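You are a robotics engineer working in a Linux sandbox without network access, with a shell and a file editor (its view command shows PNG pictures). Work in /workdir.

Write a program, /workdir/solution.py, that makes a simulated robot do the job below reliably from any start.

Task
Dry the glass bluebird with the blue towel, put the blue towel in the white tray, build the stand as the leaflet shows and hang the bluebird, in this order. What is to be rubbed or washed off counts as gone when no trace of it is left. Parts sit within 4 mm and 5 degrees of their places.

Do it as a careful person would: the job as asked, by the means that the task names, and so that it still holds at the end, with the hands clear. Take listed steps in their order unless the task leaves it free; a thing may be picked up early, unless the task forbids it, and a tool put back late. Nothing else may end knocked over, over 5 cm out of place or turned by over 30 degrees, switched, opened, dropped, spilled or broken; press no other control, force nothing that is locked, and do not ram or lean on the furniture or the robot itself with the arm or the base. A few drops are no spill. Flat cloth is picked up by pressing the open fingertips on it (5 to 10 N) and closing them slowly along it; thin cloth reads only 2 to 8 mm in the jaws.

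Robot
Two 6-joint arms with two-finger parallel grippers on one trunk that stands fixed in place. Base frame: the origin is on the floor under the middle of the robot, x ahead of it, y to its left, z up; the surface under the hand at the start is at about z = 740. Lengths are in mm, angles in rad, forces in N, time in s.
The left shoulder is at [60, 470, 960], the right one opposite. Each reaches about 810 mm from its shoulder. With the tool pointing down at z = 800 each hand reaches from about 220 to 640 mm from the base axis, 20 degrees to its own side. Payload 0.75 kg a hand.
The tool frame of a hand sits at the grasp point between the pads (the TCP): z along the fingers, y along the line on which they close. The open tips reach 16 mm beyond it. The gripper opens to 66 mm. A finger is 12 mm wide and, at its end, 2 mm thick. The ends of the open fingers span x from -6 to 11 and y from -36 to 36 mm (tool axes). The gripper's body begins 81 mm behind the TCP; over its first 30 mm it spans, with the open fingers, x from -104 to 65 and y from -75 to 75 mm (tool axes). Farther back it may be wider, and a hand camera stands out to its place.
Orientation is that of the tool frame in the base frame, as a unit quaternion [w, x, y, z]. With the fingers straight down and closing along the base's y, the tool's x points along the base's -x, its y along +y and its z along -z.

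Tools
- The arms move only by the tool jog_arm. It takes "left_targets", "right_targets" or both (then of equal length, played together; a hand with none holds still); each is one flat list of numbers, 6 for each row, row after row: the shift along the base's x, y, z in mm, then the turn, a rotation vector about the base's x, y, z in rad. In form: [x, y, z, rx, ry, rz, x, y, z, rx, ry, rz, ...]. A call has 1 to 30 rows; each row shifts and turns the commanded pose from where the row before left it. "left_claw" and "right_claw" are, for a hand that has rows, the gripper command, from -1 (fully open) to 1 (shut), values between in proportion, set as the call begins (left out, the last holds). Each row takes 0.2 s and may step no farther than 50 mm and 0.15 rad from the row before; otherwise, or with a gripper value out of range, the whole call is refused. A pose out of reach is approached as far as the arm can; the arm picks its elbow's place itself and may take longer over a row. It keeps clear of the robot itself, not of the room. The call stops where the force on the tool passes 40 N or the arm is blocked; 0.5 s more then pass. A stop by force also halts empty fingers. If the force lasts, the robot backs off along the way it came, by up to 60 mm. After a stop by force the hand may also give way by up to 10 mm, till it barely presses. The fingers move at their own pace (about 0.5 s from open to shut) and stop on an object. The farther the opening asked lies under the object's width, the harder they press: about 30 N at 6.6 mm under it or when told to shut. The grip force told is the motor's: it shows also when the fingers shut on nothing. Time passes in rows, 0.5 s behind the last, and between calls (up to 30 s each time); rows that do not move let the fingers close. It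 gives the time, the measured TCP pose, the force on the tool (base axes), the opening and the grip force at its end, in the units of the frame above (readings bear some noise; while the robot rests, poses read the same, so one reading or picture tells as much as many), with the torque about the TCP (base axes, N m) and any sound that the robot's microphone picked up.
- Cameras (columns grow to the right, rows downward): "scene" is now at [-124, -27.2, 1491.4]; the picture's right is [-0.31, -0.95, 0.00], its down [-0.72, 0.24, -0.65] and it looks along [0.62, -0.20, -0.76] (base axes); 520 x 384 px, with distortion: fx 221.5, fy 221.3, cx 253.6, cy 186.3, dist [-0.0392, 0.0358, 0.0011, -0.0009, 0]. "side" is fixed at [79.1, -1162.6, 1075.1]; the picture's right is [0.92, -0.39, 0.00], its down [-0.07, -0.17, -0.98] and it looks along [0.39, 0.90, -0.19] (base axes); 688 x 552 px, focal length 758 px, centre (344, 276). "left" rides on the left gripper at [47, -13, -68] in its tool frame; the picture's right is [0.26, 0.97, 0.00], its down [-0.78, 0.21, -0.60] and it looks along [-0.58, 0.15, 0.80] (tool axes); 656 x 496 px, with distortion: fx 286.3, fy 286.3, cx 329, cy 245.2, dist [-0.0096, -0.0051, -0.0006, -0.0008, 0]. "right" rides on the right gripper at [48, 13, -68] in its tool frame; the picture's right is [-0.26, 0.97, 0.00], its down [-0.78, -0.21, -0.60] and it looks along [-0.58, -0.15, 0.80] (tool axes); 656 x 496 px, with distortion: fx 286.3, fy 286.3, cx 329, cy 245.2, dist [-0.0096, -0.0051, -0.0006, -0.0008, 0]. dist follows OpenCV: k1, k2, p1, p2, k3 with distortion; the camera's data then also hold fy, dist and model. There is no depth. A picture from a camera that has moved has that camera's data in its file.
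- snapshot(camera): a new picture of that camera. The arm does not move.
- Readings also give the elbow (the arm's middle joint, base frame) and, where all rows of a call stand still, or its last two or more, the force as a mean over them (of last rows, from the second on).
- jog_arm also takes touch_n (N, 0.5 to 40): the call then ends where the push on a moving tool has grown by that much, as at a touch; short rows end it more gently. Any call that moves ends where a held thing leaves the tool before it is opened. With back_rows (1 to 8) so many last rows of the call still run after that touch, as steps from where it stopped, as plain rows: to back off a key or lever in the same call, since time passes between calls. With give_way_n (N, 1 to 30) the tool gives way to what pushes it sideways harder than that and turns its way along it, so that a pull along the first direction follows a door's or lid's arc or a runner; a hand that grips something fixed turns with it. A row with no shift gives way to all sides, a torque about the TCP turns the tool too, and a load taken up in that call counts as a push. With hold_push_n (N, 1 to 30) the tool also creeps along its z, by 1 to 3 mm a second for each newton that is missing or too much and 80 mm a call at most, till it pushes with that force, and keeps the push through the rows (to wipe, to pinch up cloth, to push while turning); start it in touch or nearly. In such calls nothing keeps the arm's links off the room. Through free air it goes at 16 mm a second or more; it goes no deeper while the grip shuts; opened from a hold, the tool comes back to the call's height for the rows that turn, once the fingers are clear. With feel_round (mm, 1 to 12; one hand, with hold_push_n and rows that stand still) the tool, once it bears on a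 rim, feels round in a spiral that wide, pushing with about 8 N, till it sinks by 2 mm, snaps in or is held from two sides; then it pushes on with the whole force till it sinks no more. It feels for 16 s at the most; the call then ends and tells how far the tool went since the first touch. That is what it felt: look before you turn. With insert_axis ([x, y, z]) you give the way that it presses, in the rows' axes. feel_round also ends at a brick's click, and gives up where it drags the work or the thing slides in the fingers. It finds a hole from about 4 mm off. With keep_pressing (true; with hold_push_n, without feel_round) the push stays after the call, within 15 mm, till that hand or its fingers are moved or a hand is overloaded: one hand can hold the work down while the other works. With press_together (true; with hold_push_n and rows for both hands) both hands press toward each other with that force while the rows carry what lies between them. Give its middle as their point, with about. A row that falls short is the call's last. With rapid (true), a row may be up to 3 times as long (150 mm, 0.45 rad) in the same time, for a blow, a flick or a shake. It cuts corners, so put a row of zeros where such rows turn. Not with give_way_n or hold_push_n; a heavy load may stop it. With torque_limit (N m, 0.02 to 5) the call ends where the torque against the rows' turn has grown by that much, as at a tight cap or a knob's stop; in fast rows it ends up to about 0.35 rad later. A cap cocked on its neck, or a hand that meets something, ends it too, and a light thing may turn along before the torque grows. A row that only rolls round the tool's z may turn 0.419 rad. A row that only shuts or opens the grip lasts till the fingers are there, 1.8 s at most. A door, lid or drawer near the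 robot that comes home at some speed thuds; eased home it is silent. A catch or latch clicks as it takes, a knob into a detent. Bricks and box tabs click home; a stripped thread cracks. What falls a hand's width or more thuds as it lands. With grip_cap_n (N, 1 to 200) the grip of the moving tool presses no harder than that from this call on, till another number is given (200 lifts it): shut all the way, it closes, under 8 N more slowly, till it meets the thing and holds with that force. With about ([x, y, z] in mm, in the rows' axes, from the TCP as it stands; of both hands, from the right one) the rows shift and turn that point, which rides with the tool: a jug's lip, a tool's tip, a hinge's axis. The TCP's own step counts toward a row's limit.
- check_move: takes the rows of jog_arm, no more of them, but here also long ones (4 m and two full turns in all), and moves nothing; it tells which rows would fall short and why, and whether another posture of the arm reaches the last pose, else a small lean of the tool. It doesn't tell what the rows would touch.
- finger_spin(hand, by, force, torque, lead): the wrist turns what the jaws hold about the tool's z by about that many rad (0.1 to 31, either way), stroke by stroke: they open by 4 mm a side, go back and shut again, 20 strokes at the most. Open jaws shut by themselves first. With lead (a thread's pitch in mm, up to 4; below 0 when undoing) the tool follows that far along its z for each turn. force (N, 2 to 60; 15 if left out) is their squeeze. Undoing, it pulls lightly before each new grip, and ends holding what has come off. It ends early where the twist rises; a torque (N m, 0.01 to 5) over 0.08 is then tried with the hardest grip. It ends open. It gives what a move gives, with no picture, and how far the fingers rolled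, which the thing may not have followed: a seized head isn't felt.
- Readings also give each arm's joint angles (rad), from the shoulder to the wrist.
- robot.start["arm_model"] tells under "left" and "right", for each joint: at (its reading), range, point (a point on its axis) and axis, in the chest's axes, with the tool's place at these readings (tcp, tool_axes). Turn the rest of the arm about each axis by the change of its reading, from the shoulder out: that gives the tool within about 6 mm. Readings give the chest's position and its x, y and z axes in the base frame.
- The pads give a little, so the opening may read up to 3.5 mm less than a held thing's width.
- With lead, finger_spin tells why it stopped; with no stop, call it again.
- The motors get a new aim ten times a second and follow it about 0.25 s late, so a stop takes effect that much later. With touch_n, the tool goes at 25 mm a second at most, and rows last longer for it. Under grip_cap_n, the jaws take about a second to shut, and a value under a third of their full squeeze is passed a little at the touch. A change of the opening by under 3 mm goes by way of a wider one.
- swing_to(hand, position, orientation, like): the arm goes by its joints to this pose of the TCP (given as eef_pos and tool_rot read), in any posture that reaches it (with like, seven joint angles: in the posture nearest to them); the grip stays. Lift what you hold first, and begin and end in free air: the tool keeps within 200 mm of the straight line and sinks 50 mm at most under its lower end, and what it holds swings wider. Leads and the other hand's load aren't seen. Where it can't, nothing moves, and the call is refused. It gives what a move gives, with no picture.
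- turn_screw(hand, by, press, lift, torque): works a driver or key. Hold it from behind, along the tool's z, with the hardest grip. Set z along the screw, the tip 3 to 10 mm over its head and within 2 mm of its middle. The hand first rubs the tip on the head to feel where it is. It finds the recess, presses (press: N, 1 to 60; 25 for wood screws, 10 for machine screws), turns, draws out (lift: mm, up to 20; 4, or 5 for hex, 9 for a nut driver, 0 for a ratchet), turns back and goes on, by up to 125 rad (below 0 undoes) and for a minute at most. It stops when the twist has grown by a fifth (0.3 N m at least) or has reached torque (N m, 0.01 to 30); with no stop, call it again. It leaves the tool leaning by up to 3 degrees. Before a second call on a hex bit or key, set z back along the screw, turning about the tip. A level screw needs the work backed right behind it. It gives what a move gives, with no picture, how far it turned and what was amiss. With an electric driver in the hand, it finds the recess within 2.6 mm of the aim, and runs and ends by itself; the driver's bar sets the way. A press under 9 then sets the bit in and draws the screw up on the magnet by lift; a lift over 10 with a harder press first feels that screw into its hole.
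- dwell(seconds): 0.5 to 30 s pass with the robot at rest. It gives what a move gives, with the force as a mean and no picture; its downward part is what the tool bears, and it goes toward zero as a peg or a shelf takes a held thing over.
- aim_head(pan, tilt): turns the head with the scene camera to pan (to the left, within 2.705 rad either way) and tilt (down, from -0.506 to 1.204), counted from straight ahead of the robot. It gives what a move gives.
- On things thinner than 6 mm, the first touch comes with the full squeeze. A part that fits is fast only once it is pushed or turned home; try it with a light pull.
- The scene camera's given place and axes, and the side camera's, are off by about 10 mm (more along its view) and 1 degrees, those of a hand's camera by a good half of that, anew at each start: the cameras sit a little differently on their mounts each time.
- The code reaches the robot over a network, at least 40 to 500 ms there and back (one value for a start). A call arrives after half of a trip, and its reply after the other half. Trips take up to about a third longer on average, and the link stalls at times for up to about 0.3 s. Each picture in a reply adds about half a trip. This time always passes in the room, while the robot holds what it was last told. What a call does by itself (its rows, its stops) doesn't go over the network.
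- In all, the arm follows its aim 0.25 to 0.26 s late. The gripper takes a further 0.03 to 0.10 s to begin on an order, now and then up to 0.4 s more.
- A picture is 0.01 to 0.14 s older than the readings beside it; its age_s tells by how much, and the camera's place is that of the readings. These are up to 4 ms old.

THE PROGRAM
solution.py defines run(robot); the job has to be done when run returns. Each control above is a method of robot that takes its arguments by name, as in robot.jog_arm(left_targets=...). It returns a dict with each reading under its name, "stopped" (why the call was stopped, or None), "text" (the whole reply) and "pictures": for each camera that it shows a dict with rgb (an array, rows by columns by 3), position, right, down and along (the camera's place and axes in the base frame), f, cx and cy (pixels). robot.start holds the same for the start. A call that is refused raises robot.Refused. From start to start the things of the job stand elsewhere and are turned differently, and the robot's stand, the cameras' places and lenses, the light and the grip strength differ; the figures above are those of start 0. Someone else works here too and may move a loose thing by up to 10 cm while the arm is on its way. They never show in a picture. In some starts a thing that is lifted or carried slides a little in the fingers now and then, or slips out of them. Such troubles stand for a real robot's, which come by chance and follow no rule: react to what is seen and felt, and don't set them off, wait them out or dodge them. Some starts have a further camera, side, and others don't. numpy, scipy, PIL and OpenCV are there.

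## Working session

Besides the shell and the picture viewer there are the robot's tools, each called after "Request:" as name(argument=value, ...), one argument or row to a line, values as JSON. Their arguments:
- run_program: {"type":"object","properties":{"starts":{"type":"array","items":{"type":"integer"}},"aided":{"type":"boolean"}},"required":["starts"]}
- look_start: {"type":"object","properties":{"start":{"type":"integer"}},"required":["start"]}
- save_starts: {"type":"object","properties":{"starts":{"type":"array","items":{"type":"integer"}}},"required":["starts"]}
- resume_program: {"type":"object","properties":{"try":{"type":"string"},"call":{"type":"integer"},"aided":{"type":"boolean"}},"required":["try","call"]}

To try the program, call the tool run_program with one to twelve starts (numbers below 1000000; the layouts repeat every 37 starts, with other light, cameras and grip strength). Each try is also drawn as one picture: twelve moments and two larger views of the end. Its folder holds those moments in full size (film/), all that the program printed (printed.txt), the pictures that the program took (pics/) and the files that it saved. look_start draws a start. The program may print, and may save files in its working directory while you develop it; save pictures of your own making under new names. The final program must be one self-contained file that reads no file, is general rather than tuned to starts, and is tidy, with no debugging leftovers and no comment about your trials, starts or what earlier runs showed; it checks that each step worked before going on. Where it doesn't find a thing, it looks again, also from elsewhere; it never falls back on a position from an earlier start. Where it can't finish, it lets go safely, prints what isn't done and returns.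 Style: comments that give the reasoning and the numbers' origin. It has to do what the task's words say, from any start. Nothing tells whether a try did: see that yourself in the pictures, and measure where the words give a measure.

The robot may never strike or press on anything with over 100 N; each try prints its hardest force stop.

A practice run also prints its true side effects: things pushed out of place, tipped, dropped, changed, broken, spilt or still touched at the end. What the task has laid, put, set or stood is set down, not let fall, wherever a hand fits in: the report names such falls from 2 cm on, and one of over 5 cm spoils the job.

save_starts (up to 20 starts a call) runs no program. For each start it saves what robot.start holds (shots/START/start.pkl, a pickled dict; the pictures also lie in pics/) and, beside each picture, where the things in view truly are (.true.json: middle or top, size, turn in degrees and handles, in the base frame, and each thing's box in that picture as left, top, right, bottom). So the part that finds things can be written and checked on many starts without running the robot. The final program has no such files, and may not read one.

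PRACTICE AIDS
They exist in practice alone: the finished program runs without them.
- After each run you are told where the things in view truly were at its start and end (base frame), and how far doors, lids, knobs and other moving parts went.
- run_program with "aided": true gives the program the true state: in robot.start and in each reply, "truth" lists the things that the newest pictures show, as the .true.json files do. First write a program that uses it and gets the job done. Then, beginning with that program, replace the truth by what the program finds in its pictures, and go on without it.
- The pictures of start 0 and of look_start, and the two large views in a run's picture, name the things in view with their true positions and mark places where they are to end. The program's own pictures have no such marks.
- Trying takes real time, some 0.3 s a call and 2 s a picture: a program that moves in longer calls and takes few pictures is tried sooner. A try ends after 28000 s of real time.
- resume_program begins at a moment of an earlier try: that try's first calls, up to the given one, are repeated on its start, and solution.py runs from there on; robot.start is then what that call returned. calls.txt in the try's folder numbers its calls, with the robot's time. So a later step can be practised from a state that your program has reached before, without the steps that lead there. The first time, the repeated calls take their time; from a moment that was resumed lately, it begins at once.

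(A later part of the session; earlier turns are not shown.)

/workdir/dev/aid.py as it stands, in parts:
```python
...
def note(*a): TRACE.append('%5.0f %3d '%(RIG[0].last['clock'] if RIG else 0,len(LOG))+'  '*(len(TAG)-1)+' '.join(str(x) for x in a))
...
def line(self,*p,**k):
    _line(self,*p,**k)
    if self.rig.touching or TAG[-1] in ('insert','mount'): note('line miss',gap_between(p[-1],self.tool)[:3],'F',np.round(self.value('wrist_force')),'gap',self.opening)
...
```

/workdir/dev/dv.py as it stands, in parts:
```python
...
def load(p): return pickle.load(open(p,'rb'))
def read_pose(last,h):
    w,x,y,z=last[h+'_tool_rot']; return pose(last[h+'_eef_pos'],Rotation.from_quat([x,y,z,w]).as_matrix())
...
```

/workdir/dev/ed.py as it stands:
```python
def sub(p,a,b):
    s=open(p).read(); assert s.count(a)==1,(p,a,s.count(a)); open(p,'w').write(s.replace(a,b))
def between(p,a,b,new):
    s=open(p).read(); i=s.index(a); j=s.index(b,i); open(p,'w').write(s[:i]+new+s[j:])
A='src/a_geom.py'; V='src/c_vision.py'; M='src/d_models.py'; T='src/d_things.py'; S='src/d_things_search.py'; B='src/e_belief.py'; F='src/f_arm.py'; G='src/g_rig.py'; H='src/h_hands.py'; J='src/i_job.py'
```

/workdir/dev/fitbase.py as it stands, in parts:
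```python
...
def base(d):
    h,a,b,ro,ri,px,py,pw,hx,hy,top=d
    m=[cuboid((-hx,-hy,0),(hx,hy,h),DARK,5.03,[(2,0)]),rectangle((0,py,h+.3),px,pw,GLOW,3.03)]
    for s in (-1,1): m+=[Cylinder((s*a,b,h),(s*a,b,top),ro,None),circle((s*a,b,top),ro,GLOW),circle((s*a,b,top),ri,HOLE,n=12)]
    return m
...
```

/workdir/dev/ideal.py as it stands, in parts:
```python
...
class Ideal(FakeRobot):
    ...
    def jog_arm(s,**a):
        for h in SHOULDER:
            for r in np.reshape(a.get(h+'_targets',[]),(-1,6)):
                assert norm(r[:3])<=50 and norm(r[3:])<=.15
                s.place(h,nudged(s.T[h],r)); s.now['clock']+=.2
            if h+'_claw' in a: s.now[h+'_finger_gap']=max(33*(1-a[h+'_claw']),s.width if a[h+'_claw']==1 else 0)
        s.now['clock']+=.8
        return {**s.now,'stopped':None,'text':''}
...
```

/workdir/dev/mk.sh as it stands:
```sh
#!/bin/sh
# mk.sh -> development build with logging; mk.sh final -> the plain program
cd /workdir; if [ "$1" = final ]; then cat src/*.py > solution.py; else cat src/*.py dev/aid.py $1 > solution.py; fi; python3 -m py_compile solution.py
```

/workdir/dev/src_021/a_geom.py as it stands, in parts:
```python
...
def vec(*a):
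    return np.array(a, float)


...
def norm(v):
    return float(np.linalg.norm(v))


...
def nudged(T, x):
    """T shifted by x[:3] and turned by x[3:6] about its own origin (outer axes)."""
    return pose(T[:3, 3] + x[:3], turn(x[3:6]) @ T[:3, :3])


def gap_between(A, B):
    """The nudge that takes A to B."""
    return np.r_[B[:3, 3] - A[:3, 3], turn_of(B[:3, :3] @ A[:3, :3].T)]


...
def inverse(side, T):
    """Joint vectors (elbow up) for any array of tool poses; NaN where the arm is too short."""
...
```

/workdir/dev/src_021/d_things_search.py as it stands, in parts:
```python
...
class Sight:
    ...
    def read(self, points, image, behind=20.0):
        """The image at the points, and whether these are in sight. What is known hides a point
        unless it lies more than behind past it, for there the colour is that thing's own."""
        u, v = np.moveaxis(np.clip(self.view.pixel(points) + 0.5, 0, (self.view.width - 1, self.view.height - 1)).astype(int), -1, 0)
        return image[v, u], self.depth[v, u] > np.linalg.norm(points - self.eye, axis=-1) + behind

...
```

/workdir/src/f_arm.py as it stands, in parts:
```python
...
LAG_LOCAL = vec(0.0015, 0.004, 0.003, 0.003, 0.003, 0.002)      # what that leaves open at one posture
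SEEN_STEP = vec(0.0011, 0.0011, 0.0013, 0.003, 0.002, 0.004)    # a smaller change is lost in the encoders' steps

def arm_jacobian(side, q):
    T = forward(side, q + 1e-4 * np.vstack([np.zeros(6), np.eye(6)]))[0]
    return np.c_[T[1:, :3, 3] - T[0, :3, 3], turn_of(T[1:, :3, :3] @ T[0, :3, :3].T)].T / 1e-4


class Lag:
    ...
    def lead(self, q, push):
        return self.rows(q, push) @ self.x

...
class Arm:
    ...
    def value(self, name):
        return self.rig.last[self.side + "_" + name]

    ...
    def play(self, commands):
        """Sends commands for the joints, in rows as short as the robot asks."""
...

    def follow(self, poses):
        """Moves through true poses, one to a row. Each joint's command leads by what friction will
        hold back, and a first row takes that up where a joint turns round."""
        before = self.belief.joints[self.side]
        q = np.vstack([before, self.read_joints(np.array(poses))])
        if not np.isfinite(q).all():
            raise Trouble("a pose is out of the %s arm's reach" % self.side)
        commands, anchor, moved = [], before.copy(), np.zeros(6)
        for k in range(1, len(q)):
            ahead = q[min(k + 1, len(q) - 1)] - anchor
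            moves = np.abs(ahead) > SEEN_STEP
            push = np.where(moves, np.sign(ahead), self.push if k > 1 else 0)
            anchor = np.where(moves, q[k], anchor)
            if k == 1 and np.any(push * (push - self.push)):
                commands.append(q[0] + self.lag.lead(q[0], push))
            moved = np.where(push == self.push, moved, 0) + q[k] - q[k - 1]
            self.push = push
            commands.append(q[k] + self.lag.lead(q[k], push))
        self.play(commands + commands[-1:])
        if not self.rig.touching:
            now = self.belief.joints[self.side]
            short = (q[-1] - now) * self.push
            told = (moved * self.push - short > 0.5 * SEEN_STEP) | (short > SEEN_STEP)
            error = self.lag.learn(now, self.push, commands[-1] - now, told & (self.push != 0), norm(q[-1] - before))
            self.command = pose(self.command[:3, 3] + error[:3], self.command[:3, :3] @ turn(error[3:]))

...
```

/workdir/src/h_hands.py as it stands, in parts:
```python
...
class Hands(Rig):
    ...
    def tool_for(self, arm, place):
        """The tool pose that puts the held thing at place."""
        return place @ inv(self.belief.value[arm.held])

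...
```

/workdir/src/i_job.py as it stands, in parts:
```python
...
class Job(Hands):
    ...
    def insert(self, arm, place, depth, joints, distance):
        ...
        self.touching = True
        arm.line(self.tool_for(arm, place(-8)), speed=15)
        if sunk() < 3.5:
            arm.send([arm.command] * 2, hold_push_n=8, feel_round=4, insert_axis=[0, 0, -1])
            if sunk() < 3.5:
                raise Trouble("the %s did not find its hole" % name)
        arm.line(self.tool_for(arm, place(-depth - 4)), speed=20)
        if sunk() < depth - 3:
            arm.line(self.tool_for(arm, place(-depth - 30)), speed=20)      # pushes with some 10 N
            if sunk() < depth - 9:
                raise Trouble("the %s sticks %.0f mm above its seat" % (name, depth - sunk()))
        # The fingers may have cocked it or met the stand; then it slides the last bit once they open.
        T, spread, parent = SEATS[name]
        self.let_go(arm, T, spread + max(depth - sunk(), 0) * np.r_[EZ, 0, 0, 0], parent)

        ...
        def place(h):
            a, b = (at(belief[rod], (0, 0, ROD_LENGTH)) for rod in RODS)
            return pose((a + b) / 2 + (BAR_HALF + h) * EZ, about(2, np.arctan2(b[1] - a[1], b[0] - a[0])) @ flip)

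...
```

```bash
cd /workdir && cat > /tmp/k.py <<'E'
exec(open('/workdir/dev/sim.py').read())
import glob
np.set_printoptions(precision=3,suppress=True,linewidth=170)
for d in sorted(glob.glob('/workdir/runs/021*'))[:8]:
    C=pickle.load(open(d+'/calls.pkl','rb'))
    for s in ('left','right'):
        X=[];Y=[]
        for a,b in zip(C,C[1:]):
            if s+'_targets' not in b['args'] or b['reply']['stopped'] or 'hold_push_n' in b['args']: continue
            qa,qb=(inverse(s,read_pose(c['reply'],s)) for c in (a,b))
            if norm(qa-qb)>0.1: continue
            rows=np.reshape(b['args'][s+'_targets'],(-1,6)); T=a['cmd'][s]
            for r in rows: T=nudged(T,r)
            dl=(inverse(s,T)-qb)-(inverse(s,a['cmd'][s])-qa)
            tau=[arm_jacobian(s,q).T@np.r_[np.array(c['reply'][s+'_wrist_force'])/1000,c['reply'][s+'_wrist_torque']] for q,c in ((qa,a),(qb,b))]
            X.append(dl);Y.append(tau[1]-tau[0])
        X=np.array(X);Y=np.array(Y); ok=np.isfinite(X).all(1); X=X[ok];Y=Y[ok]
        print(d[-3:],s,len(X),'K',-(X*Y).sum(0)/(X*X).sum(0),'r',np.array([np.corrcoef(X[:,j],Y[:,j])[0,1] for j in range(6)]))
E
python3 /tmp/k.py
```

```text
222 left 36 K [130.685  96.929 128.062  16.513 -21.472   5.999] r [-0.157 -0.524 -0.34  -0.208  0.051 -0.348]
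222 right 97 K [ 44.325 132.555 238.942  -1.367  43.403   2.99 ] r [-0.21  -0.676 -0.653  0.037 -0.174 -0.336]
223 left 46 K [100.786 155.38  165.044  51.206  62.134   3.293] r [-0.746 -0.818 -0.491 -0.696 -0.154 -0.165]
223 right 88 K [-36.298 136.146 240.018  12.557  53.164  -1.302] r [ 0.078 -0.696 -0.588 -0.195 -0.161  0.112]
225 left 62 K [ 51.248 119.399 169.115  35.611  29.054   1.775] r [-0.366 -0.647 -0.524 -0.403 -0.089 -0.153]
225 right 87 K [ 46.782 132.849 175.104  18.961  81.762   2.081] r [-0.14  -0.751 -0.495 -0.314 -0.299 -0.213]
226 left 37 K [209.186 179.537 139.379  43.609  55.525   3.633] r [-0.392 -0.905 -0.521 -0.403 -0.151 -0.284]
226 right 83 K [  3.453  90.858 253.396  11.829   3.995   2.298] r [-0.002 -0.499 -0.704 -0.191 -0.004 -0.199]
227 left 41 K [-19.712 193.148 265.424  52.462 -57.952   7.957] r [ 0.03  -0.821 -0.702 -0.462  0.199 -0.52 ]
227 right 98 K [-69.371 101.452 256.583   6.082  38.307   0.573] r [ 0.149 -0.546 -0.647 -0.118 -0.118 -0.053]
234 left 36 K [ 23.892 189.941 209.147  31.982  97.031   1.749] r [-0.014 -0.88  -0.519 -0.34  -0.183 -0.169]
234 right 78 K [140.572 125.241 189.686  10.085  43.096  -2.846] r [-0.293 -0.708 -0.549 -0.172 -0.115  0.247]
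236 left 44 K [ 69.756  79.653 158.947  39.524  60.559   2.483] r [-0.17  -0.369 -0.314 -0.457 -0.128 -0.199]
236 right 93 K [-66.887 122.389 275.651  11.874  65.092  -0.088] r [ 0.222 -0.611 -0.695 -0.166 -0.199  0.002]
239 left 39 K [ 26.319 174.06  306.943  27.891 166.517   9.33 ] r [-0.052 -0.763 -0.442 -0.412 -0.364 -0.506]
239 right 89 K [-59.522 143.672 261.69    4.554 125.043   1.683] r [ 0.162 -0.539 -0.58  -0.047 -0.371 -0.15 ]
```

```bash
cd /workdir && cat > solution.py <<'E'
import numpy as np, pickle
def run(robot):
    rng=np.random.default_rng(0); L=[]
    def go(rows,**k):
        r=robot.jog_arm(right_targets=[float(x) for x in np.ravel(rows)],**k)
        L.append((np.array(rows,float),{k:v for k,v in r.items() if k!='pictures'})); return r
    r=go([[0,25,-20,0,0.03,0]]*10+[[0]*6],right_claw=1)
    while r['right_eef_pos'][2]>790: r=go([[0,0,-10,0,0,0]]*2+[[0]*6])
    z=1e9
    while z-r['right_eef_pos'][2]>2.5 or z>765:
        z=r['right_eef_pos'][2]; r=go([[0,0,-4,0,0,0]]*2+[[0]*6])
    go([[0,0,-4,0,0,0]]*3+[[0]*6]*2)
    L.append(None); last=np.zeros(6)
    for k in range(40):
        d=rng.uniform(-1,1,6)*[4,4,7,.025,.025,.025]
        go([d-last]+[[0]*6]*3); last=d
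    pickle.dump((L,{k:v for k,v in robot.start.items() if k!='pictures'}),open('k.pkl','wb'))
E
```

```text
(no output)
```

Request:
run_program(
  starts=[0],
)

```text
start 0: the program ran to its end; ended at 69 s after 51 calls; force stops 2, the hardest at 51 N; side effects: none; picture: runs/025_start0/film.png
truly, at the start (base frame, mm): blue towel middle [383.0, -50.0, 748.0], its own corners [[316.0, 31.0, 746.0], [316.0, -132.0, 750.0], [455.0, -120.0, 748.0], [455.0, 21.0, 755.0]], 83% lying open; glass bluebird middle [491.0, 120.0, 787.0], turned -90.0 degrees; dish top [418.0, -261.0, 744.0], turned -90.0 degrees; slate stand base middle [585.0, -95.0, 757.0], turned -76.0 degrees; brass upright middle [595.0, -280.0, 847.0], turned -90.0 degrees; brass upright middle [595.0, -330.0, 847.0], turned -90.0 degrees; oak cross bar middle [510.0, -459.0, 748.0], turned 14.0 degrees; brass hook middle [515.0, -507.0, 747.0], turned 75.0 degrees; heart case middle [375.0, -655.0, 748.0], turned -90.0 degrees; mailer left front ear middle [345.0, -878.0, 741.0], turned to -0.0 degrees (shut 90.0, open 0.0); mailer left inner wall middle [440.0, -783.0, 741.0], turned to 0.0 degrees (shut 90.0, open 0.0); mailer left wall top middle [440.0, -823.0, 741.0], turned to 0.0 degrees (shut 90.0, open 0.0); mailer left outer wall middle [440.0, -864.0, 741.0], turned to -0.0 degrees (shut 90.0, open 0.0); wax pot middle [470.0, -655.0, 748.0], turned -90.0 degrees; mailer front wall middle [344.0, -1000.0, 741.0], turned to -0.0 degrees (shut 90.0, open 0.0); mailer left back ear middle [535.0, -878.0, 741.0], turned to 0.0 degrees (shut 90.0, open 0.0)
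truly, at the end (base frame, mm): blue towel middle [383.0, -50.0, 748.0], its own corners [[316.0, 31.0, 746.0], [316.0, -132.0, 750.0], [455.0, -120.0, 748.0], [455.0, 21.0, 755.0]], 83% lying open; glass bluebird middle [491.0, 120.0, 787.0], turned -90.0 degrees; dish top [418.0, -261.0, 744.0], turned -90.0 degrees; slate stand base middle [585.0, -95.0, 757.0], turned -76.0 degrees; brass upright middle [595.0, -280.0, 847.0], turned -90.0 degrees; brass upright middle [595.0, -330.0, 847.0], turned -90.0 degrees; oak cross bar middle [510.0, -459.0, 748.0], turned 14.0 degrees; brass hook middle [515.0, -507.0, 747.0], turned 75.0 degrees; heart case middle [375.0, -655.0, 748.0], turned -90.0 degrees; wax pot middle [470.0, -655.0, 748.0], turned -90.0 degrees; white tray middle [418.0, -261.0, 752.0], turned -90.0 degrees; buffer middle [560.0, -655.0, 748.0], turned -90.0 degrees; mailer left inner wall middle [440.0, -783.0, 741.0], turned to 0.0 degrees (shut 90.0, open 0.0); mailer left wall top middle [440.0, -823.0, 741.0], turned to 0.0 degrees (shut 90.0, open 0.0); mailer left outer wall middle [440.0, -864.0, 741.0], turned to -0.0 degrees (shut 90.0, open 0.0)
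truly, parts that move: mailer left front ear turns from 90 (shut) to 0 (open) degrees: -0 at the start, -0 to -0 on the way, -0 at the end; mailer left inner wall turns from 90 (shut) to 0 (open) degrees: 0 at the start, 0 to 0 on the way, 0 at the end; mailer left wall top turns from 90 (shut) to 0 (open) degrees: 0 at the start, 0 to 0 on the way, 0 at the end; mailer left outer wall turns from 90 (shut) to 0 (open) degrees: -0 at the start, -0 to -0 on the way, -0 at the end; mailer front wall turns from 90 (shut) to 0 (open) degrees: -0 at the start, -0 to -0 on the way, -0 at the end; mailer left back ear turns from 90 (shut) to 0 (open) degrees: 0 at the start, 0 to 0 on the way, 0 at the end
```

```bash
cd /workdir && cat > /tmp/k.py <<'E'
exec(open('/workdir/dev/sim.py').read())
np.set_printoptions(precision=3,suppress=True,linewidth=170)
L,st=pickle.load(open('/workdir/runs/025_start0/k.pkl','rb')); s='right'
T=read_pose(st,s); X=[];Y=[];on=False; G=[]; g=0
for e in L:
    if e is None: on=True; continue
    rows,r=e
    for w in rows: T=nudged(T,w)
    if r['stopped']: T=read_pose(r,s); print('stop',r['stopped'][:100]); g+=1; continue
    q=inverse(s,read_pose(r,s))
    if not on or len(X)<12: print(r[s+'_eef_pos'],T[:3,3].round(1),r[s+'_wrist_force'],r[s+'_wrist_torque'])
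    if on:
        X.append(inverse(s,T)-q); Y.append(arm_jacobian(s,q).T@np.r_[np.array(r[s+'_wrist_force'])/1000,r[s+'_wrist_torque']]); G.append(g)
X=np.array(X);Y=np.array(Y);G=np.array(G)
for g in set(G): X[G==g]-=X[G==g].mean(0); Y[G==g]-=Y[G==g].mean(0)
print('K',-(X*Y).sum(0)/(X*X).sum(0),'r',np.array([np.corrcoef(X[:,j],Y[:,j])[0,1] for j in range(6)]))
E
python3 /tmp/k.py
```

```text
[279.8, -508.0, 860.4] [ 280.1 -505.7  854.7] [1.2, -0.8, 4.6] [-0.03, 0.34, 0.06]
[279.1, -507.1, 839.9] [ 280.1 -505.7  834.7] [0.9, -0.3, 5.3] [-0.03, 0.34, 0.08]
[278.9, -506.7, 820.5] [ 280.1 -505.7  814.7] [2.1, -1.0, 4.8] [0.02, 0.33, 0.03]
[278.4, -506.1, 801.0] [ 280.1 -505.7  794.7] [2.7, -0.7, 4.6] [0.08, 0.32, -0.06]
[278.9, -506.0, 780.8] [ 280.1 -505.7  774.7] [0.5, -0.4, 5.1] [0.08, 0.35, -0.06]
[279.0, -506.4, 771.6] [ 280.1 -505.7  766.7] [0.1, 0.0, 4.5] [0.08, 0.33, -0.06]
[279.0, -506.3, 763.8] [ 280.1 -505.7  758.7] [0.7, 0.1, 4.8] [0.03, 0.31, -0.08]
[278.4, -506.0, 756.6] [ 280.1 -505.7  750.7] [0.8, -0.7, 4.4] [0.04, 0.33, -0.04]
[277.7, -506.3, 752.9] [ 280.1 -505.7  742.7] [-2.0, -0.6, 27.0] [0.06, 0.52, -0.09]
stop stopped in row 3 (right hand): the force on the tool passed its limit at 51 N (the readings are from
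stop stopped in row 4 (right hand): the force on the tool passed its limit at 49 N (the readings are from
[278.3, -502.9, 752.9] [ 279.  -505.1  746.8] [-8.5, 4.6, 29.3] [0.13, -0.04, -0.25]
[277.4, -502.4, 753.4] [ 278.8 -501.5  753.8] [-4.8, 0.1, 0.3] [-0.07, -0.35, 0.07]
[278.3, -507.9, 755.3] [ 280.8 -507.   756.4] [-3.4, -0.8, -3.0] [0.01, -0.34, -0.07]
[280.7, -507.8, 753.1] [ 276.3 -503.9  746.6] [5.0, -3.0, 27.2] [-0.02, 0.56, -0.13]
[275.1, -503.7, 756.1] [ 278.8 -504.2  760.2] [-0.5, 0.5, -8.3] [-0.09, -0.31, 0.05]
[278.8, -504.5, 753.1] [ 279.4 -504.2  748.1] [-4.0, 0.7, 23.9] [0.05, 0.32, -0.04]
[278.1, -501.7, 756.2] [ 277.8 -500.2  759.3] [5.8, -1.0, -8.6] [0.04, -0.34, -0.04]
[281.5, -505.3, 753.4] [ 278.7 -504.6  751.7] [2.9, -0.1, 12.2] [0.03, 0.44, 0.04]
[275.0, -502.5, 755.9] [ 274.6 -500.6  757.2] [0.8, -0.3, -2.4] [0.04, -0.31, -0.02]
[278.3, -506.9, 753.4] [ 276.6 -506.1  752.5] [3.8, -1.4, 10.7] [0.08, 0.42, -0.08]
[278.5, -506.7, 753.0] [ 277.1 -505.7  747.5] [-4.7, 0.9, 32.1] [0.06, 0.4, -0.15]
[278.5, -505.4, 753.3] [ 275.5 -499.8  751.3] [-2.8, -4.3, 12.7] [-0.01, -0.25, -0.08]
K [ 49.033 171.515 331.76   32.374 119.31   -0.242] r [-0.824 -0.857 -0.922 -0.681 -0.667  0.018]
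```

```bash
cd /workdir && cat > /tmp/e.py <<'E'
exec(open('dev/ed.py').read())
sub(F,'''SEEN_STEP = ''','''STIFFNESS = vec(150, 220, 300, 45, 100, 20)                     # N m for each radian of lead, from pressing on the table
SEEN_STEP = ''')
sub(F,'''    def follow(self, poses):
''','''    def press(self, force):
        """Bears straight down with that many newtons. A command that is merely lower would also push
        sideways, hard enough to shift the base."""
        q = self.belief.joints[self.side]
        down = -force * arm_jacobian(self.side, q)[2] / 1000 / STIFFNESS
        self.push = np.sign(down) * (np.abs(down) > SEEN_STEP)
        self.play([q + self.lag.lead(q, self.push) + share * down for share in (0.4, 0.6, 0.8, 1, 1, 1)])

    def follow(self, poses):
''')
sub(J,'''            arm.line(self.tool_for(arm, place(-depth - 30)), speed=20)      # pushes with some 10 N
''','''            arm.press(12)
''')
E
python3 /tmp/e.py; cat >> dev/aid.py <<'E'
_press=Arm.press
def press(self,f):
    T=self.tool; _press(self,f); note('press moved',gap_between(T,self.tool)[:3],'F',np.round(self.value('wrist_force')))
Arm.press=press
_rest=Arm.rest
def rest(self):
    T=self.tool; _rest(self); d=gap_between(T,self.tool)[:3]
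    if norm(d)>1: note('rest moved',d,'F',np.round(self.value('wrist_force')))
Arm.rest=rest
_jaws=Arm.jaws
def jaws(self,*a,**k):
    T=self.tool; _jaws(self,*a,**k); d=gap_between(T,self.tool)[:3]
    if norm(d)>1.5 and self.rig.touching: note('jaws moved',d)
Arm.jaws=jaws
E
sh dev/mk.sh
```

```text
(no output)
```

Request:
run_program(
  starts=[248,253,255,256,228,231,235,237,238,245,247,249],
)

```text
start 248: the program ran to its end; ended at 772 s after 396 calls; force stops 0; side effects: none; picture: runs/026_start248/film.png
truly, at the start (base frame, mm): blue towel middle [383.0, 50.0, 748.0], its own corners [[316.0, 131.0, 746.0], [316.0, -32.0, 750.0], [455.0, -21.0, 748.0], [455.0, 121.0, 755.0]], 83% lying open; glass bluebird middle [491.0, 220.0, 787.0], turned -90.0 degrees; dish top [383.0, -220.0, 744.0], turned -82.0 degrees; slate stand base middle [532.0, 8.0, 757.0], turned 89.0 degrees; brass upright middle [595.0, -180.0, 847.0], turned -90.0 degrees; brass upright middle [595.0, -230.0, 847.0], turned -90.0 degrees; oak cross bar middle [434.0, -399.0, 748.0], turned -12.0 degrees; brass hook middle [420.0, -389.0, 755.0], turned -19.0 degrees; white tray middle [383.0, -220.0, 752.0], turned -82.0 degrees; bluebird stand leaflet middle [784.0, -124.0, 873.0], turned -92.0 degrees; heart case middle [375.0, -555.0, 748.0], turned -90.0 degrees
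truly, at the end (base frame, mm): blue towel middle [386.0, -244.0, 760.0], its own corners [[340.0, -316.0, 761.0], [402.0, -302.0, 779.0], [436.0, -175.0, 776.0], [346.0, -188.0, 799.0]], 39% lying open; glass bluebird middle [419.0, -19.0, 867.0], turned 153.0 degrees; dish top [380.0, -225.0, 744.0], turned -82.0 degrees; slate stand base middle [401.0, -47.0, 757.0], turned 154.0 degrees; brass upright middle [335.0, -14.0, 847.0], turned -57.0 degrees; brass upright middle [470.0, -78.0, 847.0], turned -145.0 degrees; oak cross bar middle [403.0, -45.0, 938.0], turned 154.0 degrees; brass hook middle [412.0, -28.0, 943.0], turned 154.0 degrees; heart case middle [375.0, -555.0, 748.0], turned -90.0 degrees; wax pot middle [470.0, -555.0, 748.0], turned -90.0 degrees; mailer left inner wall middle [440.0, -683.0, 741.0], turned to 0.0 degrees (shut 90.0, open 0.0); mailer left wall top middle [440.0, -723.0, 741.0], turned to 0.0 degrees (shut 90.0, open 0.0); mailer left front ear middle [344.0, -779.0, 741.0], turned to -0.0 degrees (shut 90.0, open 0.0); mailer left outer wall middle [440.0, -764.0, 741.0], turned to -0.0 degrees (shut 90.0, open 0.0); buffer middle [560.0, -555.0, 748.0], turned -90.0 degrees; mailer left back ear middle [535.0, -779.0, 741.0], turned to 0.0 degrees (shut 90.0, open 0.0)
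truly, parts that move: mailer left inner wall turns from 90 (shut) to 0 (open) degrees: 0 at the start, 0 to 0 on the way, 0 at the end; mailer left wall top turns from 90 (shut) to 0 (open) degrees: 0 at the start, 0 to 0 on the way, 0 at the end; mailer left front ear turns from 90 (shut) to 0 (open) degrees: -0 at the start, -0 to -0 on the way, -0 at the end; mailer left outer wall turns from 90 (shut) to 0 (open) degrees: -0 at the start, -0 to -0 on the way, -0 at the end; mailer left back ear turns from 90 (shut) to 0 (open) degrees: 0 at the start, 0 to 0 on the way, 0 at the end
clock 772.0 looks 108

start 253: the program ran to its end; ended at 876 s after 423 calls; force stops 0; side effects: none; picture: runs/026_start253/film.png
truly, at the start (base frame, mm): blue towel middle [383.0, 50.0, 748.0], its own corners [[316.0, 131.0, 746.0], [316.0, -32.0, 750.0], [455.0, -20.0, 748.0], [455.0, 121.0, 755.0]], 83% lying open; glass bluebird middle [491.0, 220.0, 787.0], turned -90.0 degrees; dish top [398.0, -193.0, 744.0], turned -86.0 degrees; slate stand base middle [541.0, 73.0, 757.0], turned 75.0 degrees; brass upright middle [595.0, -180.0, 847.0], turned -90.0 degrees; brass upright middle [595.0, -230.0, 847.0], turned -90.0 degrees; oak cross bar middle [531.0, -265.0, 748.0], turned -77.0 degrees; brass hook middle [541.0, -215.0, 754.0], turned -41.0 degrees; mailer left front ear middle [345.0, -778.0, 741.0], turned to -0.0 degrees (shut 90.0, open 0.0); mailer left inner wall middle [440.0, -683.0, 741.0], turned to 0.0 degrees (shut 90.0, open 0.0); mailer left wall top middle [440.0, -723.0, 741.0], turned to 0.0 degrees (shut 90.0, open 0.0); mailer left outer wall middle [440.0, -764.0, 741.0], turned to -0.0 degrees (shut 90.0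, open 0.0); heart case middle [375.0, -555.0, 748.0], turned -90.0 degrees; wax pot middle [470.0, -555.0, 748.0], turned -90.0 degrees; mailer front wall middle [344.0, -900.0, 741.0], turned to -0.0 degrees (shut 90.0, open 0.0); mailer left back ear middle [535.0, -778.0, 741.0], turned to 0.0 degrees (shut 90.0, open 0.0)
truly, at the end (base frame, mm): blue towel middle [399.0, -189.0, 760.0], its own corners [[368.0, -246.0, 807.0], [467.0, -241.0, 755.0], [462.0, -133.0, 755.0], [353.0, -122.0, 762.0]], 44% lying open; glass bluebird middle [418.0, 18.0, 867.0], turned 170.0 degrees; dish top [398.0, -193.0, 744.0], turned -86.0 degrees; slate stand base middle [411.0, -16.0, 757.0], turned 172.0 degrees; brass upright middle [337.0, -4.0, 847.0], turned -53.0 degrees; brass upright middle [486.0, -25.0, 847.0], turned -142.0 degrees; oak cross bar middle [411.0, -13.0, 938.0], turned 172.0 degrees; brass hook middle [413.0, 5.0, 943.0], turned 173.0 degrees; heart case middle [375.0, -555.0, 748.0], turned -90.0 degrees; wax pot middle [470.0, -555.0, 748.0], turned -90.0 degrees; mailer left inner wall middle [440.0, -683.0, 741.0], turned to 0.0 degrees (shut 90.0, open 0.0); mailer left wall top middle [440.0, -723.0, 741.0], turned to 0.0 degrees (shut 90.0, open 0.0); mailer left front ear middle [345.0, -778.0, 741.0], turned to -0.0 degrees (shut 90.0, open 0.0); mailer left outer wall middle [440.0, -764.0, 741.0], turned to -0.0 degrees (shut 90.0, open 0.0); buffer middle [560.0, -555.0, 748.0], turned -90.0 degrees; mailer left back ear middle [535.0, -778.0, 741.0], turned to 0.0 degrees (shut 90.0, open 0.0)
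truly, parts that move: mailer left front ear turns from 90 (shut) to 0 (open) degrees: -0 at the start, -0 to -0 on the way, -0 at the end; mailer left inner wall turns from 90 (shut) to 0 (open) degrees: 0 at the start, 0 to 0 on the way, 0 at the end; mailer left wall top turns from 90 (shut) to 0 (open) degrees: 0 at the start, 0 to 0 on the way, 0 at the end; mailer left outer wall turns from 90 (shut) to 0 (open) degrees: -0 at the start, -0 to -0 on the way, -0 at the end; mailer front wall turns from 90 (shut) to 0 (open) degrees: -0 at the start, -0 to -0 on the way, -0 at the end; mailer left back ear turns from 90 (shut) to 0 (open) degrees: 0 at the start, 0 to 0 on the way, 0 at the end
clock 876.2 looks 111

start 255: the program ran to its end; ended at 764 s after 385 calls; force stops 0; side effects: none; picture: runs/026_start255/film.png
truly, at the start (base frame, mm): blue towel middle [333.0, 0.0, 748.0], its own corners [[266.0, 81.0, 746.0], [266.0, -82.0, 750.0], [405.0, -71.0, 748.0], [405.0, 71.0, 755.0]], 83% lying open; glass bluebird middle [441.0, 170.0, 787.0], turned -90.0 degrees; dish top [342.0, -247.0, 744.0], turned -85.0 degrees; slate stand base middle [494.0, -6.0, 757.0], turned -89.0 degrees; brass upright middle [545.0, -230.0, 847.0], turned -90.0 degrees; brass upright middle [545.0, -280.0, 847.0], turned -90.0 degrees; oak cross bar middle [487.0, -268.0, 748.0], turned -88.0 degrees; brass hook middle [485.0, -264.0, 761.0], turned -6.0 degrees; mailer left inner wall middle [390.0, -733.0, 741.0], turned to 0.0 degrees (shut 90.0, open 0.0); mailer left wall top middle [390.0, -773.0, 741.0], turned to 0.0 degrees (shut 90.0, open 0.0); heart case middle [325.0, -605.0, 748.0], turned -90.0 degrees; mailer left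 front ear middle [294.0, -829.0, 741.0], turned to -0.0 degrees (shut 90.0, open 0.0); mailer left outer wall middle [390.0, -814.0, 741.0], turned to -0.0 degrees (shut 90.0, open 0.0); wax pot middle [420.0, -605.0, 748.0], turned -90.0 degrees; mailer left back ear middle [485.0, -829.0, 741.0], turned to 0.0 degrees (shut 90.0, open 0.0); buffer middle [510.0, -605.0, 748.0], turned -90.0 degrees
truly, at the end (base frame, mm): blue towel middle [340.0, -251.0, 754.0], its own corners [[274.0, -196.0, 769.0], [278.0, -315.0, 756.0], [410.0, -308.0, 761.0], [399.0, -188.0, 757.0]], 60% lying open; glass bluebird middle [463.0, -3.0, 867.0], turned -91.0 degrees; dish top [342.0, -247.0, 744.0], turned -85.0 degrees; slate stand base middle [494.0, -6.0, 757.0], turned -89.0 degrees; brass upright middle [495.0, -81.0, 847.0], turned -2.0 degrees; brass upright middle [492.0, 69.0, 847.0], turned -73.0 degrees; oak cross bar middle [493.0, -6.0, 938.0], turned -89.0 degrees; brass hook middle [475.0, -6.0, 943.0], turned -89.0 degrees; heart case middle [325.0, -605.0, 748.0], turned -90.0 degrees; wax pot middle [420.0, -605.0, 748.0], turned -90.0 degrees; mailer left inner wall middle [390.0, -733.0, 741.0], turned to 0.0 degrees (shut 90.0, open 0.0); buffer middle [510.0, -605.0, 748.0], turned -90.0 degrees; mailer left wall top middle [390.0, -773.0, 741.0], turned to 0.0 degrees (shut 90.0, open 0.0); mailer left front ear middle [294.0, -829.0, 741.0], turned to -0.0 degrees (shut 90.0, open 0.0); mailer left outer wall middle [390.0, -814.0, 741.0], turned to -0.0 degrees (shut 90.0, open 0.0); white tray middle [342.0, -247.0, 752.0], turned -85.0 degrees
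truly, parts that move: mailer left inner wall turns from 90 (shut) to 0 (open) degrees: 0 at the start, 0 to 0 on the way, 0 at the end; mailer left wall top turns from 90 (shut) to 0 (open) degrees: 0 at the start, 0 to 0 on the way, 0 at the end; mailer left front ear turns from 90 (shut) to 0 (open) degrees: -0 at the start, -0 to -0 on the way, -0 at the end; mailer left outer wall turns from 90 (shut) to 0 (open) degrees: -0 at the start, -0 to -0 on the way, -0 at the end; mailer left back ear turns from 90 (shut) to 0 (open) degrees: 0 at the start, 0 to 0 on the way, 0 at the end; light switch rocker turns from -7 (shut) to 7 (open) degrees: 7 at the start, 7 to 7 on the way, 7 at the end
Trouble: the jaws read 0.3 mm on the hook
clock 764.0 looks 104

start 256: the program ran to its end; ended at 867 s after 401 calls; force stops 0; side effects: none; picture: runs/026_start256/film.png
truly, at the start (base frame, mm): blue towel middle [383.0, -50.0, 748.0], its own corners [[316.0, 31.0, 746.0], [316.0, -132.0, 750.0], [455.0, -121.0, 748.0], [455.0, 21.0, 755.0]], 83% lying open; glass bluebird middle [491.0, 120.0, 787.0], turned -90.0 degrees; dish top [387.0, -343.0, 744.0], turned -86.0 degrees; slate stand base middle [562.0, -83.0, 757.0], turned 74.0 degrees; brass upright middle [595.0, -280.0, 847.0], turned -90.0 degrees; brass upright middle [595.0, -330.0, 847.0], turned -90.0 degrees; oak cross bar middle [728.0, -427.0, 748.0], turned 8.0 degrees; brass hook middle [526.0, -294.0, 746.0], turned 162.0 degrees; heart case middle [375.0, -655.0, 748.0], turned -90.0 degrees; mailer left front ear middle [344.0, -879.0, 741.0], turned to -0.0 degrees (shut 90.0, open 0.0); mailer left inner wall middle [440.0, -783.0, 741.0], turned to 0.0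 degrees (shut 90.0, open 0.0); mailer left wall top middle [440.0, -823.0, 741.0], turned to 0.0 degrees (shut 90.0, open 0.0); wax pot middle [470.0, -655.0, 748.0], turned -90.0 degrees; mailer left outer wall middle [440.0, -864.0, 741.0], turned to -0.0 degrees (shut 90.0, open 0.0); mailer front wall middle [343.0, -1000.0, 741.0], turned to -0.0 degrees (shut 90.0, open 0.0); buffer middle [560.0, -655.0, 748.0], turned -90.0 degrees
truly, at the end (base frame, mm): blue towel middle [394.0, -354.0, 756.0], its own corners [[469.0, -401.0, 758.0], [461.0, -295.0, 758.0], [324.0, -299.0, 768.0], [344.0, -423.0, 765.0]], 57% lying open; glass bluebird middle [438.0, -143.0, 867.0], turned 168.0 degrees; dish top [387.0, -343.0, 744.0], turned -86.0 degrees; slate stand base middle [429.0, -176.0, 757.0], turned 169.0 degrees; brass upright middle [355.0, -160.0, 847.0], turned 170.0 degrees; brass upright middle [503.0, -189.0, 847.0], turned -160.0 degrees; oak cross bar middle [429.0, -173.0, 938.0], turned -11.0 degrees; brass hook middle [433.0, -155.0, 943.0], turned 169.0 degrees; heart case middle [375.0, -655.0, 748.0], turned -90.0 degrees; wax pot middle [470.0, -655.0, 748.0], turned -90.0 degrees; white tray middle [387.0, -343.0, 752.0], turned -86.0 degrees; mailer left inner wall middle [440.0, -783.0, 741.0], turned to 0.0 degrees (shut 90.0, open 0.0); buffer middle [560.0, -655.0, 748.0], turned -90.0 degrees; mailer left wall top middle [440.0, -823.0, 741.0], turned to 0.0 degrees (shut 90.0, open 0.0); mailer left front ear middle [344.0, -879.0, 741.0], turned to -0.0 degrees (shut 90.0, open 0.0)
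truly, parts that move: mailer left front ear turns from 90 (shut) to 0 (open) degrees: -0 at the start, -0 to -0 on the way, -0 at the end; mailer left inner wall turns from 90 (shut) to 0 (open) degrees: 0 at the start, 0 to 0 on the way, 0 at the end; mailer left wall top turns from 90 (shut) to 0 (open) degrees: 0 at the start, 0 to 0 on the way, 0 at the end; mailer left outer wall turns from 90 (shut) to 0 (open) degrees: -0 at the start, -0 to -0 on the way, -0 at the end; mailer front wall turns from 90 (shut) to 0 (open) degrees: -0 at the start, -0 to -0 on the way, -0 at the end; mailer left lid wing turns from 90 (shut) to 0 (open) degrees: 0 at the start, 0 to 0 on the way, 0 at the end
Trouble: the base is not where it was
clock 867.0 looks 106

start 228: the program ran to its end; ended at 779 s after 372 calls; force stops 0; side effects: none; picture: runs/026_start228/film.png
truly, at the start (base frame, mm): blue towel middle [383.0, 50.0, 748.0], its own corners [[316.0, 131.0, 746.0], [316.0, -32.0, 750.0], [455.0, -20.0, 748.0], [455.0, 121.0, 755.0]], 83% lying open; glass bluebird middle [491.0, 220.0, 787.0], turned -90.0 degrees; dish top [378.0, -231.0, 744.0], turned -85.0 degrees; slate stand base middle [562.0, 15.0, 757.0], turned 51.0 degrees; brass upright middle [595.0, -180.0, 847.0], turned -90.0 degrees; brass upright middle [595.0, -230.0, 847.0], turned -90.0 degrees; oak cross bar middle [701.0, -303.0, 748.0], turned 39.0 degrees; brass hook middle [519.0, -162.0, 746.0], turned -89.0 degrees; mailer left front ear middle [345.0, -778.0, 741.0], turned to -0.0 degrees (shut 90.0, open 0.0); mailer left inner wall middle [440.0, -683.0, 741.0], turned to 0.0 degrees (shut 90.0, open 0.0); mailer left wall top middle [440.0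, -723.0, 741.0], turned to 0.0 degrees (shut 90.0, open 0.0); mailer left outer wall middle [440.0, -764.0, 741.0], turned to -0.0 degrees (shut 90.0, open 0.0); heart case middle [375.0, -555.0, 748.0], turned -90.0 degrees; wax pot middle [470.0, -555.0, 748.0], turned -90.0 degrees; mailer front wall middle [344.0, -900.0, 741.0], turned to -0.0 degrees (shut 90.0, open 0.0); mailer left back ear middle [535.0, -778.0, 741.0], turned to 0.0 degrees (shut 90.0, open 0.0)
truly, at the end (base frame, mm): blue towel middle [378.0, -225.0, 761.0], its own corners [[354.0, -278.0, 797.0], [394.0, -290.0, 777.0], [394.0, -154.0, 784.0], [334.0, -169.0, 767.0]], 30% lying open; glass bluebird middle [404.0, 13.0, 867.0], turned 161.0 degrees; dish top [378.0, -231.0, 744.0], turned -85.0 degrees; slate stand base middle [390.0, -17.0, 757.0], turned 162.0 degrees; brass upright middle [319.0, 8.0, 847.0], turned -48.0 degrees; brass upright middle [462.0, -39.0, 847.0], turned -138.0 degrees; oak cross bar middle [391.0, -15.0, 938.0], turned -18.0 degrees; brass hook middle [397.0, 3.0, 943.0], turned 162.0 degrees; heart case middle [375.0, -555.0, 748.0], turned -90.0 degrees; wax pot middle [470.0, -555.0, 748.0], turned -90.0 degrees; mailer left inner wall middle [440.0, -683.0, 741.0], turned to 0.0 degrees (shut 90.0, open 0.0); mailer left wall top middle [440.0, -723.0, 741.0], turned to 0.0 degrees (shut 90.0, open 0.0); mailer left front ear middle [345.0, -778.0, 741.0], turned to -0.0 degrees (shut 90.0, open 0.0); mailer left outer wall middle [440.0, -764.0, 741.0], turned to -0.0 degrees (shut 90.0, open 0.0); buffer middle [560.0, -555.0, 748.0], turned -90.0 degrees
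truly, parts that move: mailer left front ear turns from 90 (shut) to 0 (open) degrees: -0 at the start, -0 to -0 on the way, -0 at the end; mailer left inner wall turns from 90 (shut) to 0 (open) degrees: 0 at the start, 0 to 0 on the way, 0 at the end; mailer left wall top turns from 90 (shut) to 0 (open) degrees: 0 at the start, 0 to 0 on the way, 0 at the end; mailer left outer wall turns from 90 (shut) to 0 (open) degrees: -0 at the start, -0 to -0 on the way, -0 at the end; mailer front wall turns from 90 (shut) to 0 (open) degrees: -0 at the start, -0 to -0 on the way, -0 at the end; mailer left back ear turns from 90 (shut) to 0 (open) degrees: 0 at the start, 0 to 0 on the way, 0 at the end
clock 778.5 looks 99

start 231: the program ran to its end; ended at 934 s after 430 calls; force stops 1, the hardest at 40 N; side effects: none; picture: runs/026_start231/film.png
truly, at the start (base frame, mm): blue towel middle [333.0, 100.0, 748.0], its own corners [[266.0, 181.0, 746.0], [266.0, 18.0, 750.0], [405.0, 30.0, 748.0], [405.0, 171.0, 755.0]], 83% lying open; glass bluebird middle [441.0, 270.0, 787.0], turned -90.0 degrees; dish top [345.0, -121.0, 744.0], turned -87.0 degrees; slate stand base middle [528.0, 39.0, 757.0], turned -104.0 degrees; brass upright middle [545.0, -130.0, 847.0], turned -90.0 degrees; brass upright middle [545.0, -180.0, 847.0], turned -90.0 degrees; oak cross bar middle [651.0, -335.0, 748.0], turned 175.0 degrees; brass hook middle [566.0, -301.0, 746.0], turned -26.0 degrees; mailer left wall top middle [390.0, -673.0, 741.0], turned to 0.0 degrees (shut 90.0, open 0.0); mailer left outer wall middle [390.0, -714.0, 741.0], turned to -0.0 degrees (shut 90.0, open 0.0); mailer left inner wall middle [390.0, -633.0, 741.0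], turned to 0.0 degrees (shut 90.0, open 0.0); mailer left front ear middle [295.0, -728.0, 741.0], turned to -0.0 degrees (shut 90.0, open 0.0); mailer left back ear middle [485.0, -728.0, 741.0], turned to 0.0 degrees (shut 90.0, open 0.0); heart case middle [325.0, -505.0, 748.0], turned -90.0 degrees; wax pot middle [420.0, -505.0, 748.0], turned -90.0 degrees; mailer middle [390.0, -850.0, 741.0], turned -90.0 degrees
truly, at the end (base frame, mm): blue towel middle [346.0, -115.0, 759.0], its own corners [[381.0, -53.0, 760.0], [311.0, -108.0, 789.0], [301.0, -164.0, 759.0], [372.0, -143.0, 802.0]], 27% lying open; glass bluebird middle [498.0, 52.0, 868.0], turned -106.0 degrees; dish top [345.0, -121.0, 744.0], turned -87.0 degrees; slate stand base middle [528.0, 39.0, 757.0], turned -104.0 degrees; brass upright middle [508.0, -33.0, 847.0], turned -12.0 degrees; brass upright middle [546.0, 112.0, 847.0], turned -15.0 degrees; oak cross bar middle [526.0, 40.0, 938.0], turned -104.0 degrees; brass hook middle [509.0, 45.0, 943.0], turned -105.0 degrees; heart case middle [325.0, -505.0, 748.0], turned -90.0 degrees; mailer left inner wall middle [390.0, -633.0, 741.0], turned to 0.0 degrees (shut 90.0, open 0.0); wax pot middle [420.0, -505.0, 748.0], turned -90.0 degrees; mailer left wall top middle [390.0, -673.0, 741.0], turned to 0.0 degrees (shut 90.0, open 0.0); mailer left front ear middle [295.0, -728.0, 741.0], turned to -0.0 degrees (shut 90.0, open 0.0); mailer left outer wall middle [390.0, -714.0, 741.0], turned to -0.0 degrees (shut 90.0, open 0.0); buffer middle [510.0, -505.0, 748.0], turned -90.0 degrees; mailer left back ear middle [485.0, -728.0, 741.0], turned to 0.0 degrees (shut 90.0, open 0.0)
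truly, parts that move: mailer left wall top turns from 90 (shut) to 0 (open) degrees: 0 at the start, 0 to 0 on the way, 0 at the end; mailer left outer wall turns from 90 (shut) to 0 (open) degrees: -0 at the start, -0 to -0 on the way, -0 at the end; mailer left inner wall turns from 90 (shut) to 0 (open) degrees: 0 at the start, 0 to 0 on the way, 0 at the end; mailer left front ear turns from 90 (shut) to 0 (open) degrees: -0 at the start, -0 to -0 on the way, -0 at the end; mailer left back ear turns from 90 (shut) to 0 (open) degrees: 0 at the start, 0 to 0 on the way, 0 at the end; mailer left lid wing turns from 90 (shut) to 0 (open) degrees: 0 at the start, 0 to 0 on the way, 0 at the end; mailer front wall turns from 90 (shut) to 0 (open) degrees: -0 at the start, -0 to -0 on the way, -0 at the end; mailer back wall turns from 90 (shut) to 0 (open) degrees: -0 at the start, -0 to -0 on the way, -0 at the end
Trouble: the left arm was stopped: stopped in row 1 (left hand): the held thing left the tool; the commanded pose is now the measured one
Trouble: the left arm was stopped: stopped in row 1 (left hand): the held thing left the tool; the commanded pose is now the measured one
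Trouble: the left arm was stopped: stopped in row 1 (left hand): the force on the tool passed its limit at 40 N (the readings are from after the stop); the commanded pose is now the measured one
clock 934.1 looks 109

start 235: the program ran to its end; ended at 867 s after 385 calls; force stops 0; side effects: none; picture: runs/026_start235/film.png
truly, at the start (base frame, mm): blue towel middle [383.0, 50.0, 748.0], its own corners [[316.0, 131.0, 746.0], [316.0, -32.0, 750.0], [455.0, -21.0, 748.0], [455.0, 121.0, 755.0]], 83% lying open; glass bluebird middle [491.0, 220.0, 787.0], turned -90.0 degrees; dish top [378.0, -190.0, 744.0], turned -95.0 degrees; slate stand base middle [554.0, 22.0, 757.0], turned -104.0 degrees; brass upright middle [595.0, -180.0, 847.0], turned -90.0 degrees; brass upright middle [595.0, -230.0, 847.0], turned -90.0 degrees; oak cross bar middle [532.0, -224.0, 748.0], turned -102.0 degrees; brass hook middle [521.0, -371.0, 746.0], turned 27.0 degrees; mailer left front ear middle [344.0, -779.0, 741.0], turned to -0.0 degrees (shut 90.0, open 0.0); mailer left wall top middle [440.0, -723.0, 741.0], turned to 0.0 degrees (shut 90.0, open 0.0); mailer left inner wall middle [440.0, -683.0, 741.0], turned to 0.0 degrees (shut 90.0, open 0.0); mailer left outer wall middle [440.0, -764.0, 741.0], turned to -0.0 degrees (shut 90.0, open 0.0); heart case middle [375.0, -555.0, 748.0], turned -90.0 degrees; mailer front wall middle [343.0, -900.0, 741.0], turned to -0.0 degrees (shut 90.0, open 0.0); wax pot middle [470.0, -555.0, 748.0], turned -90.0 degrees; mailer left back ear middle [535.0, -779.0, 741.0], turned to 0.0 degrees (shut 90.0, open 0.0)
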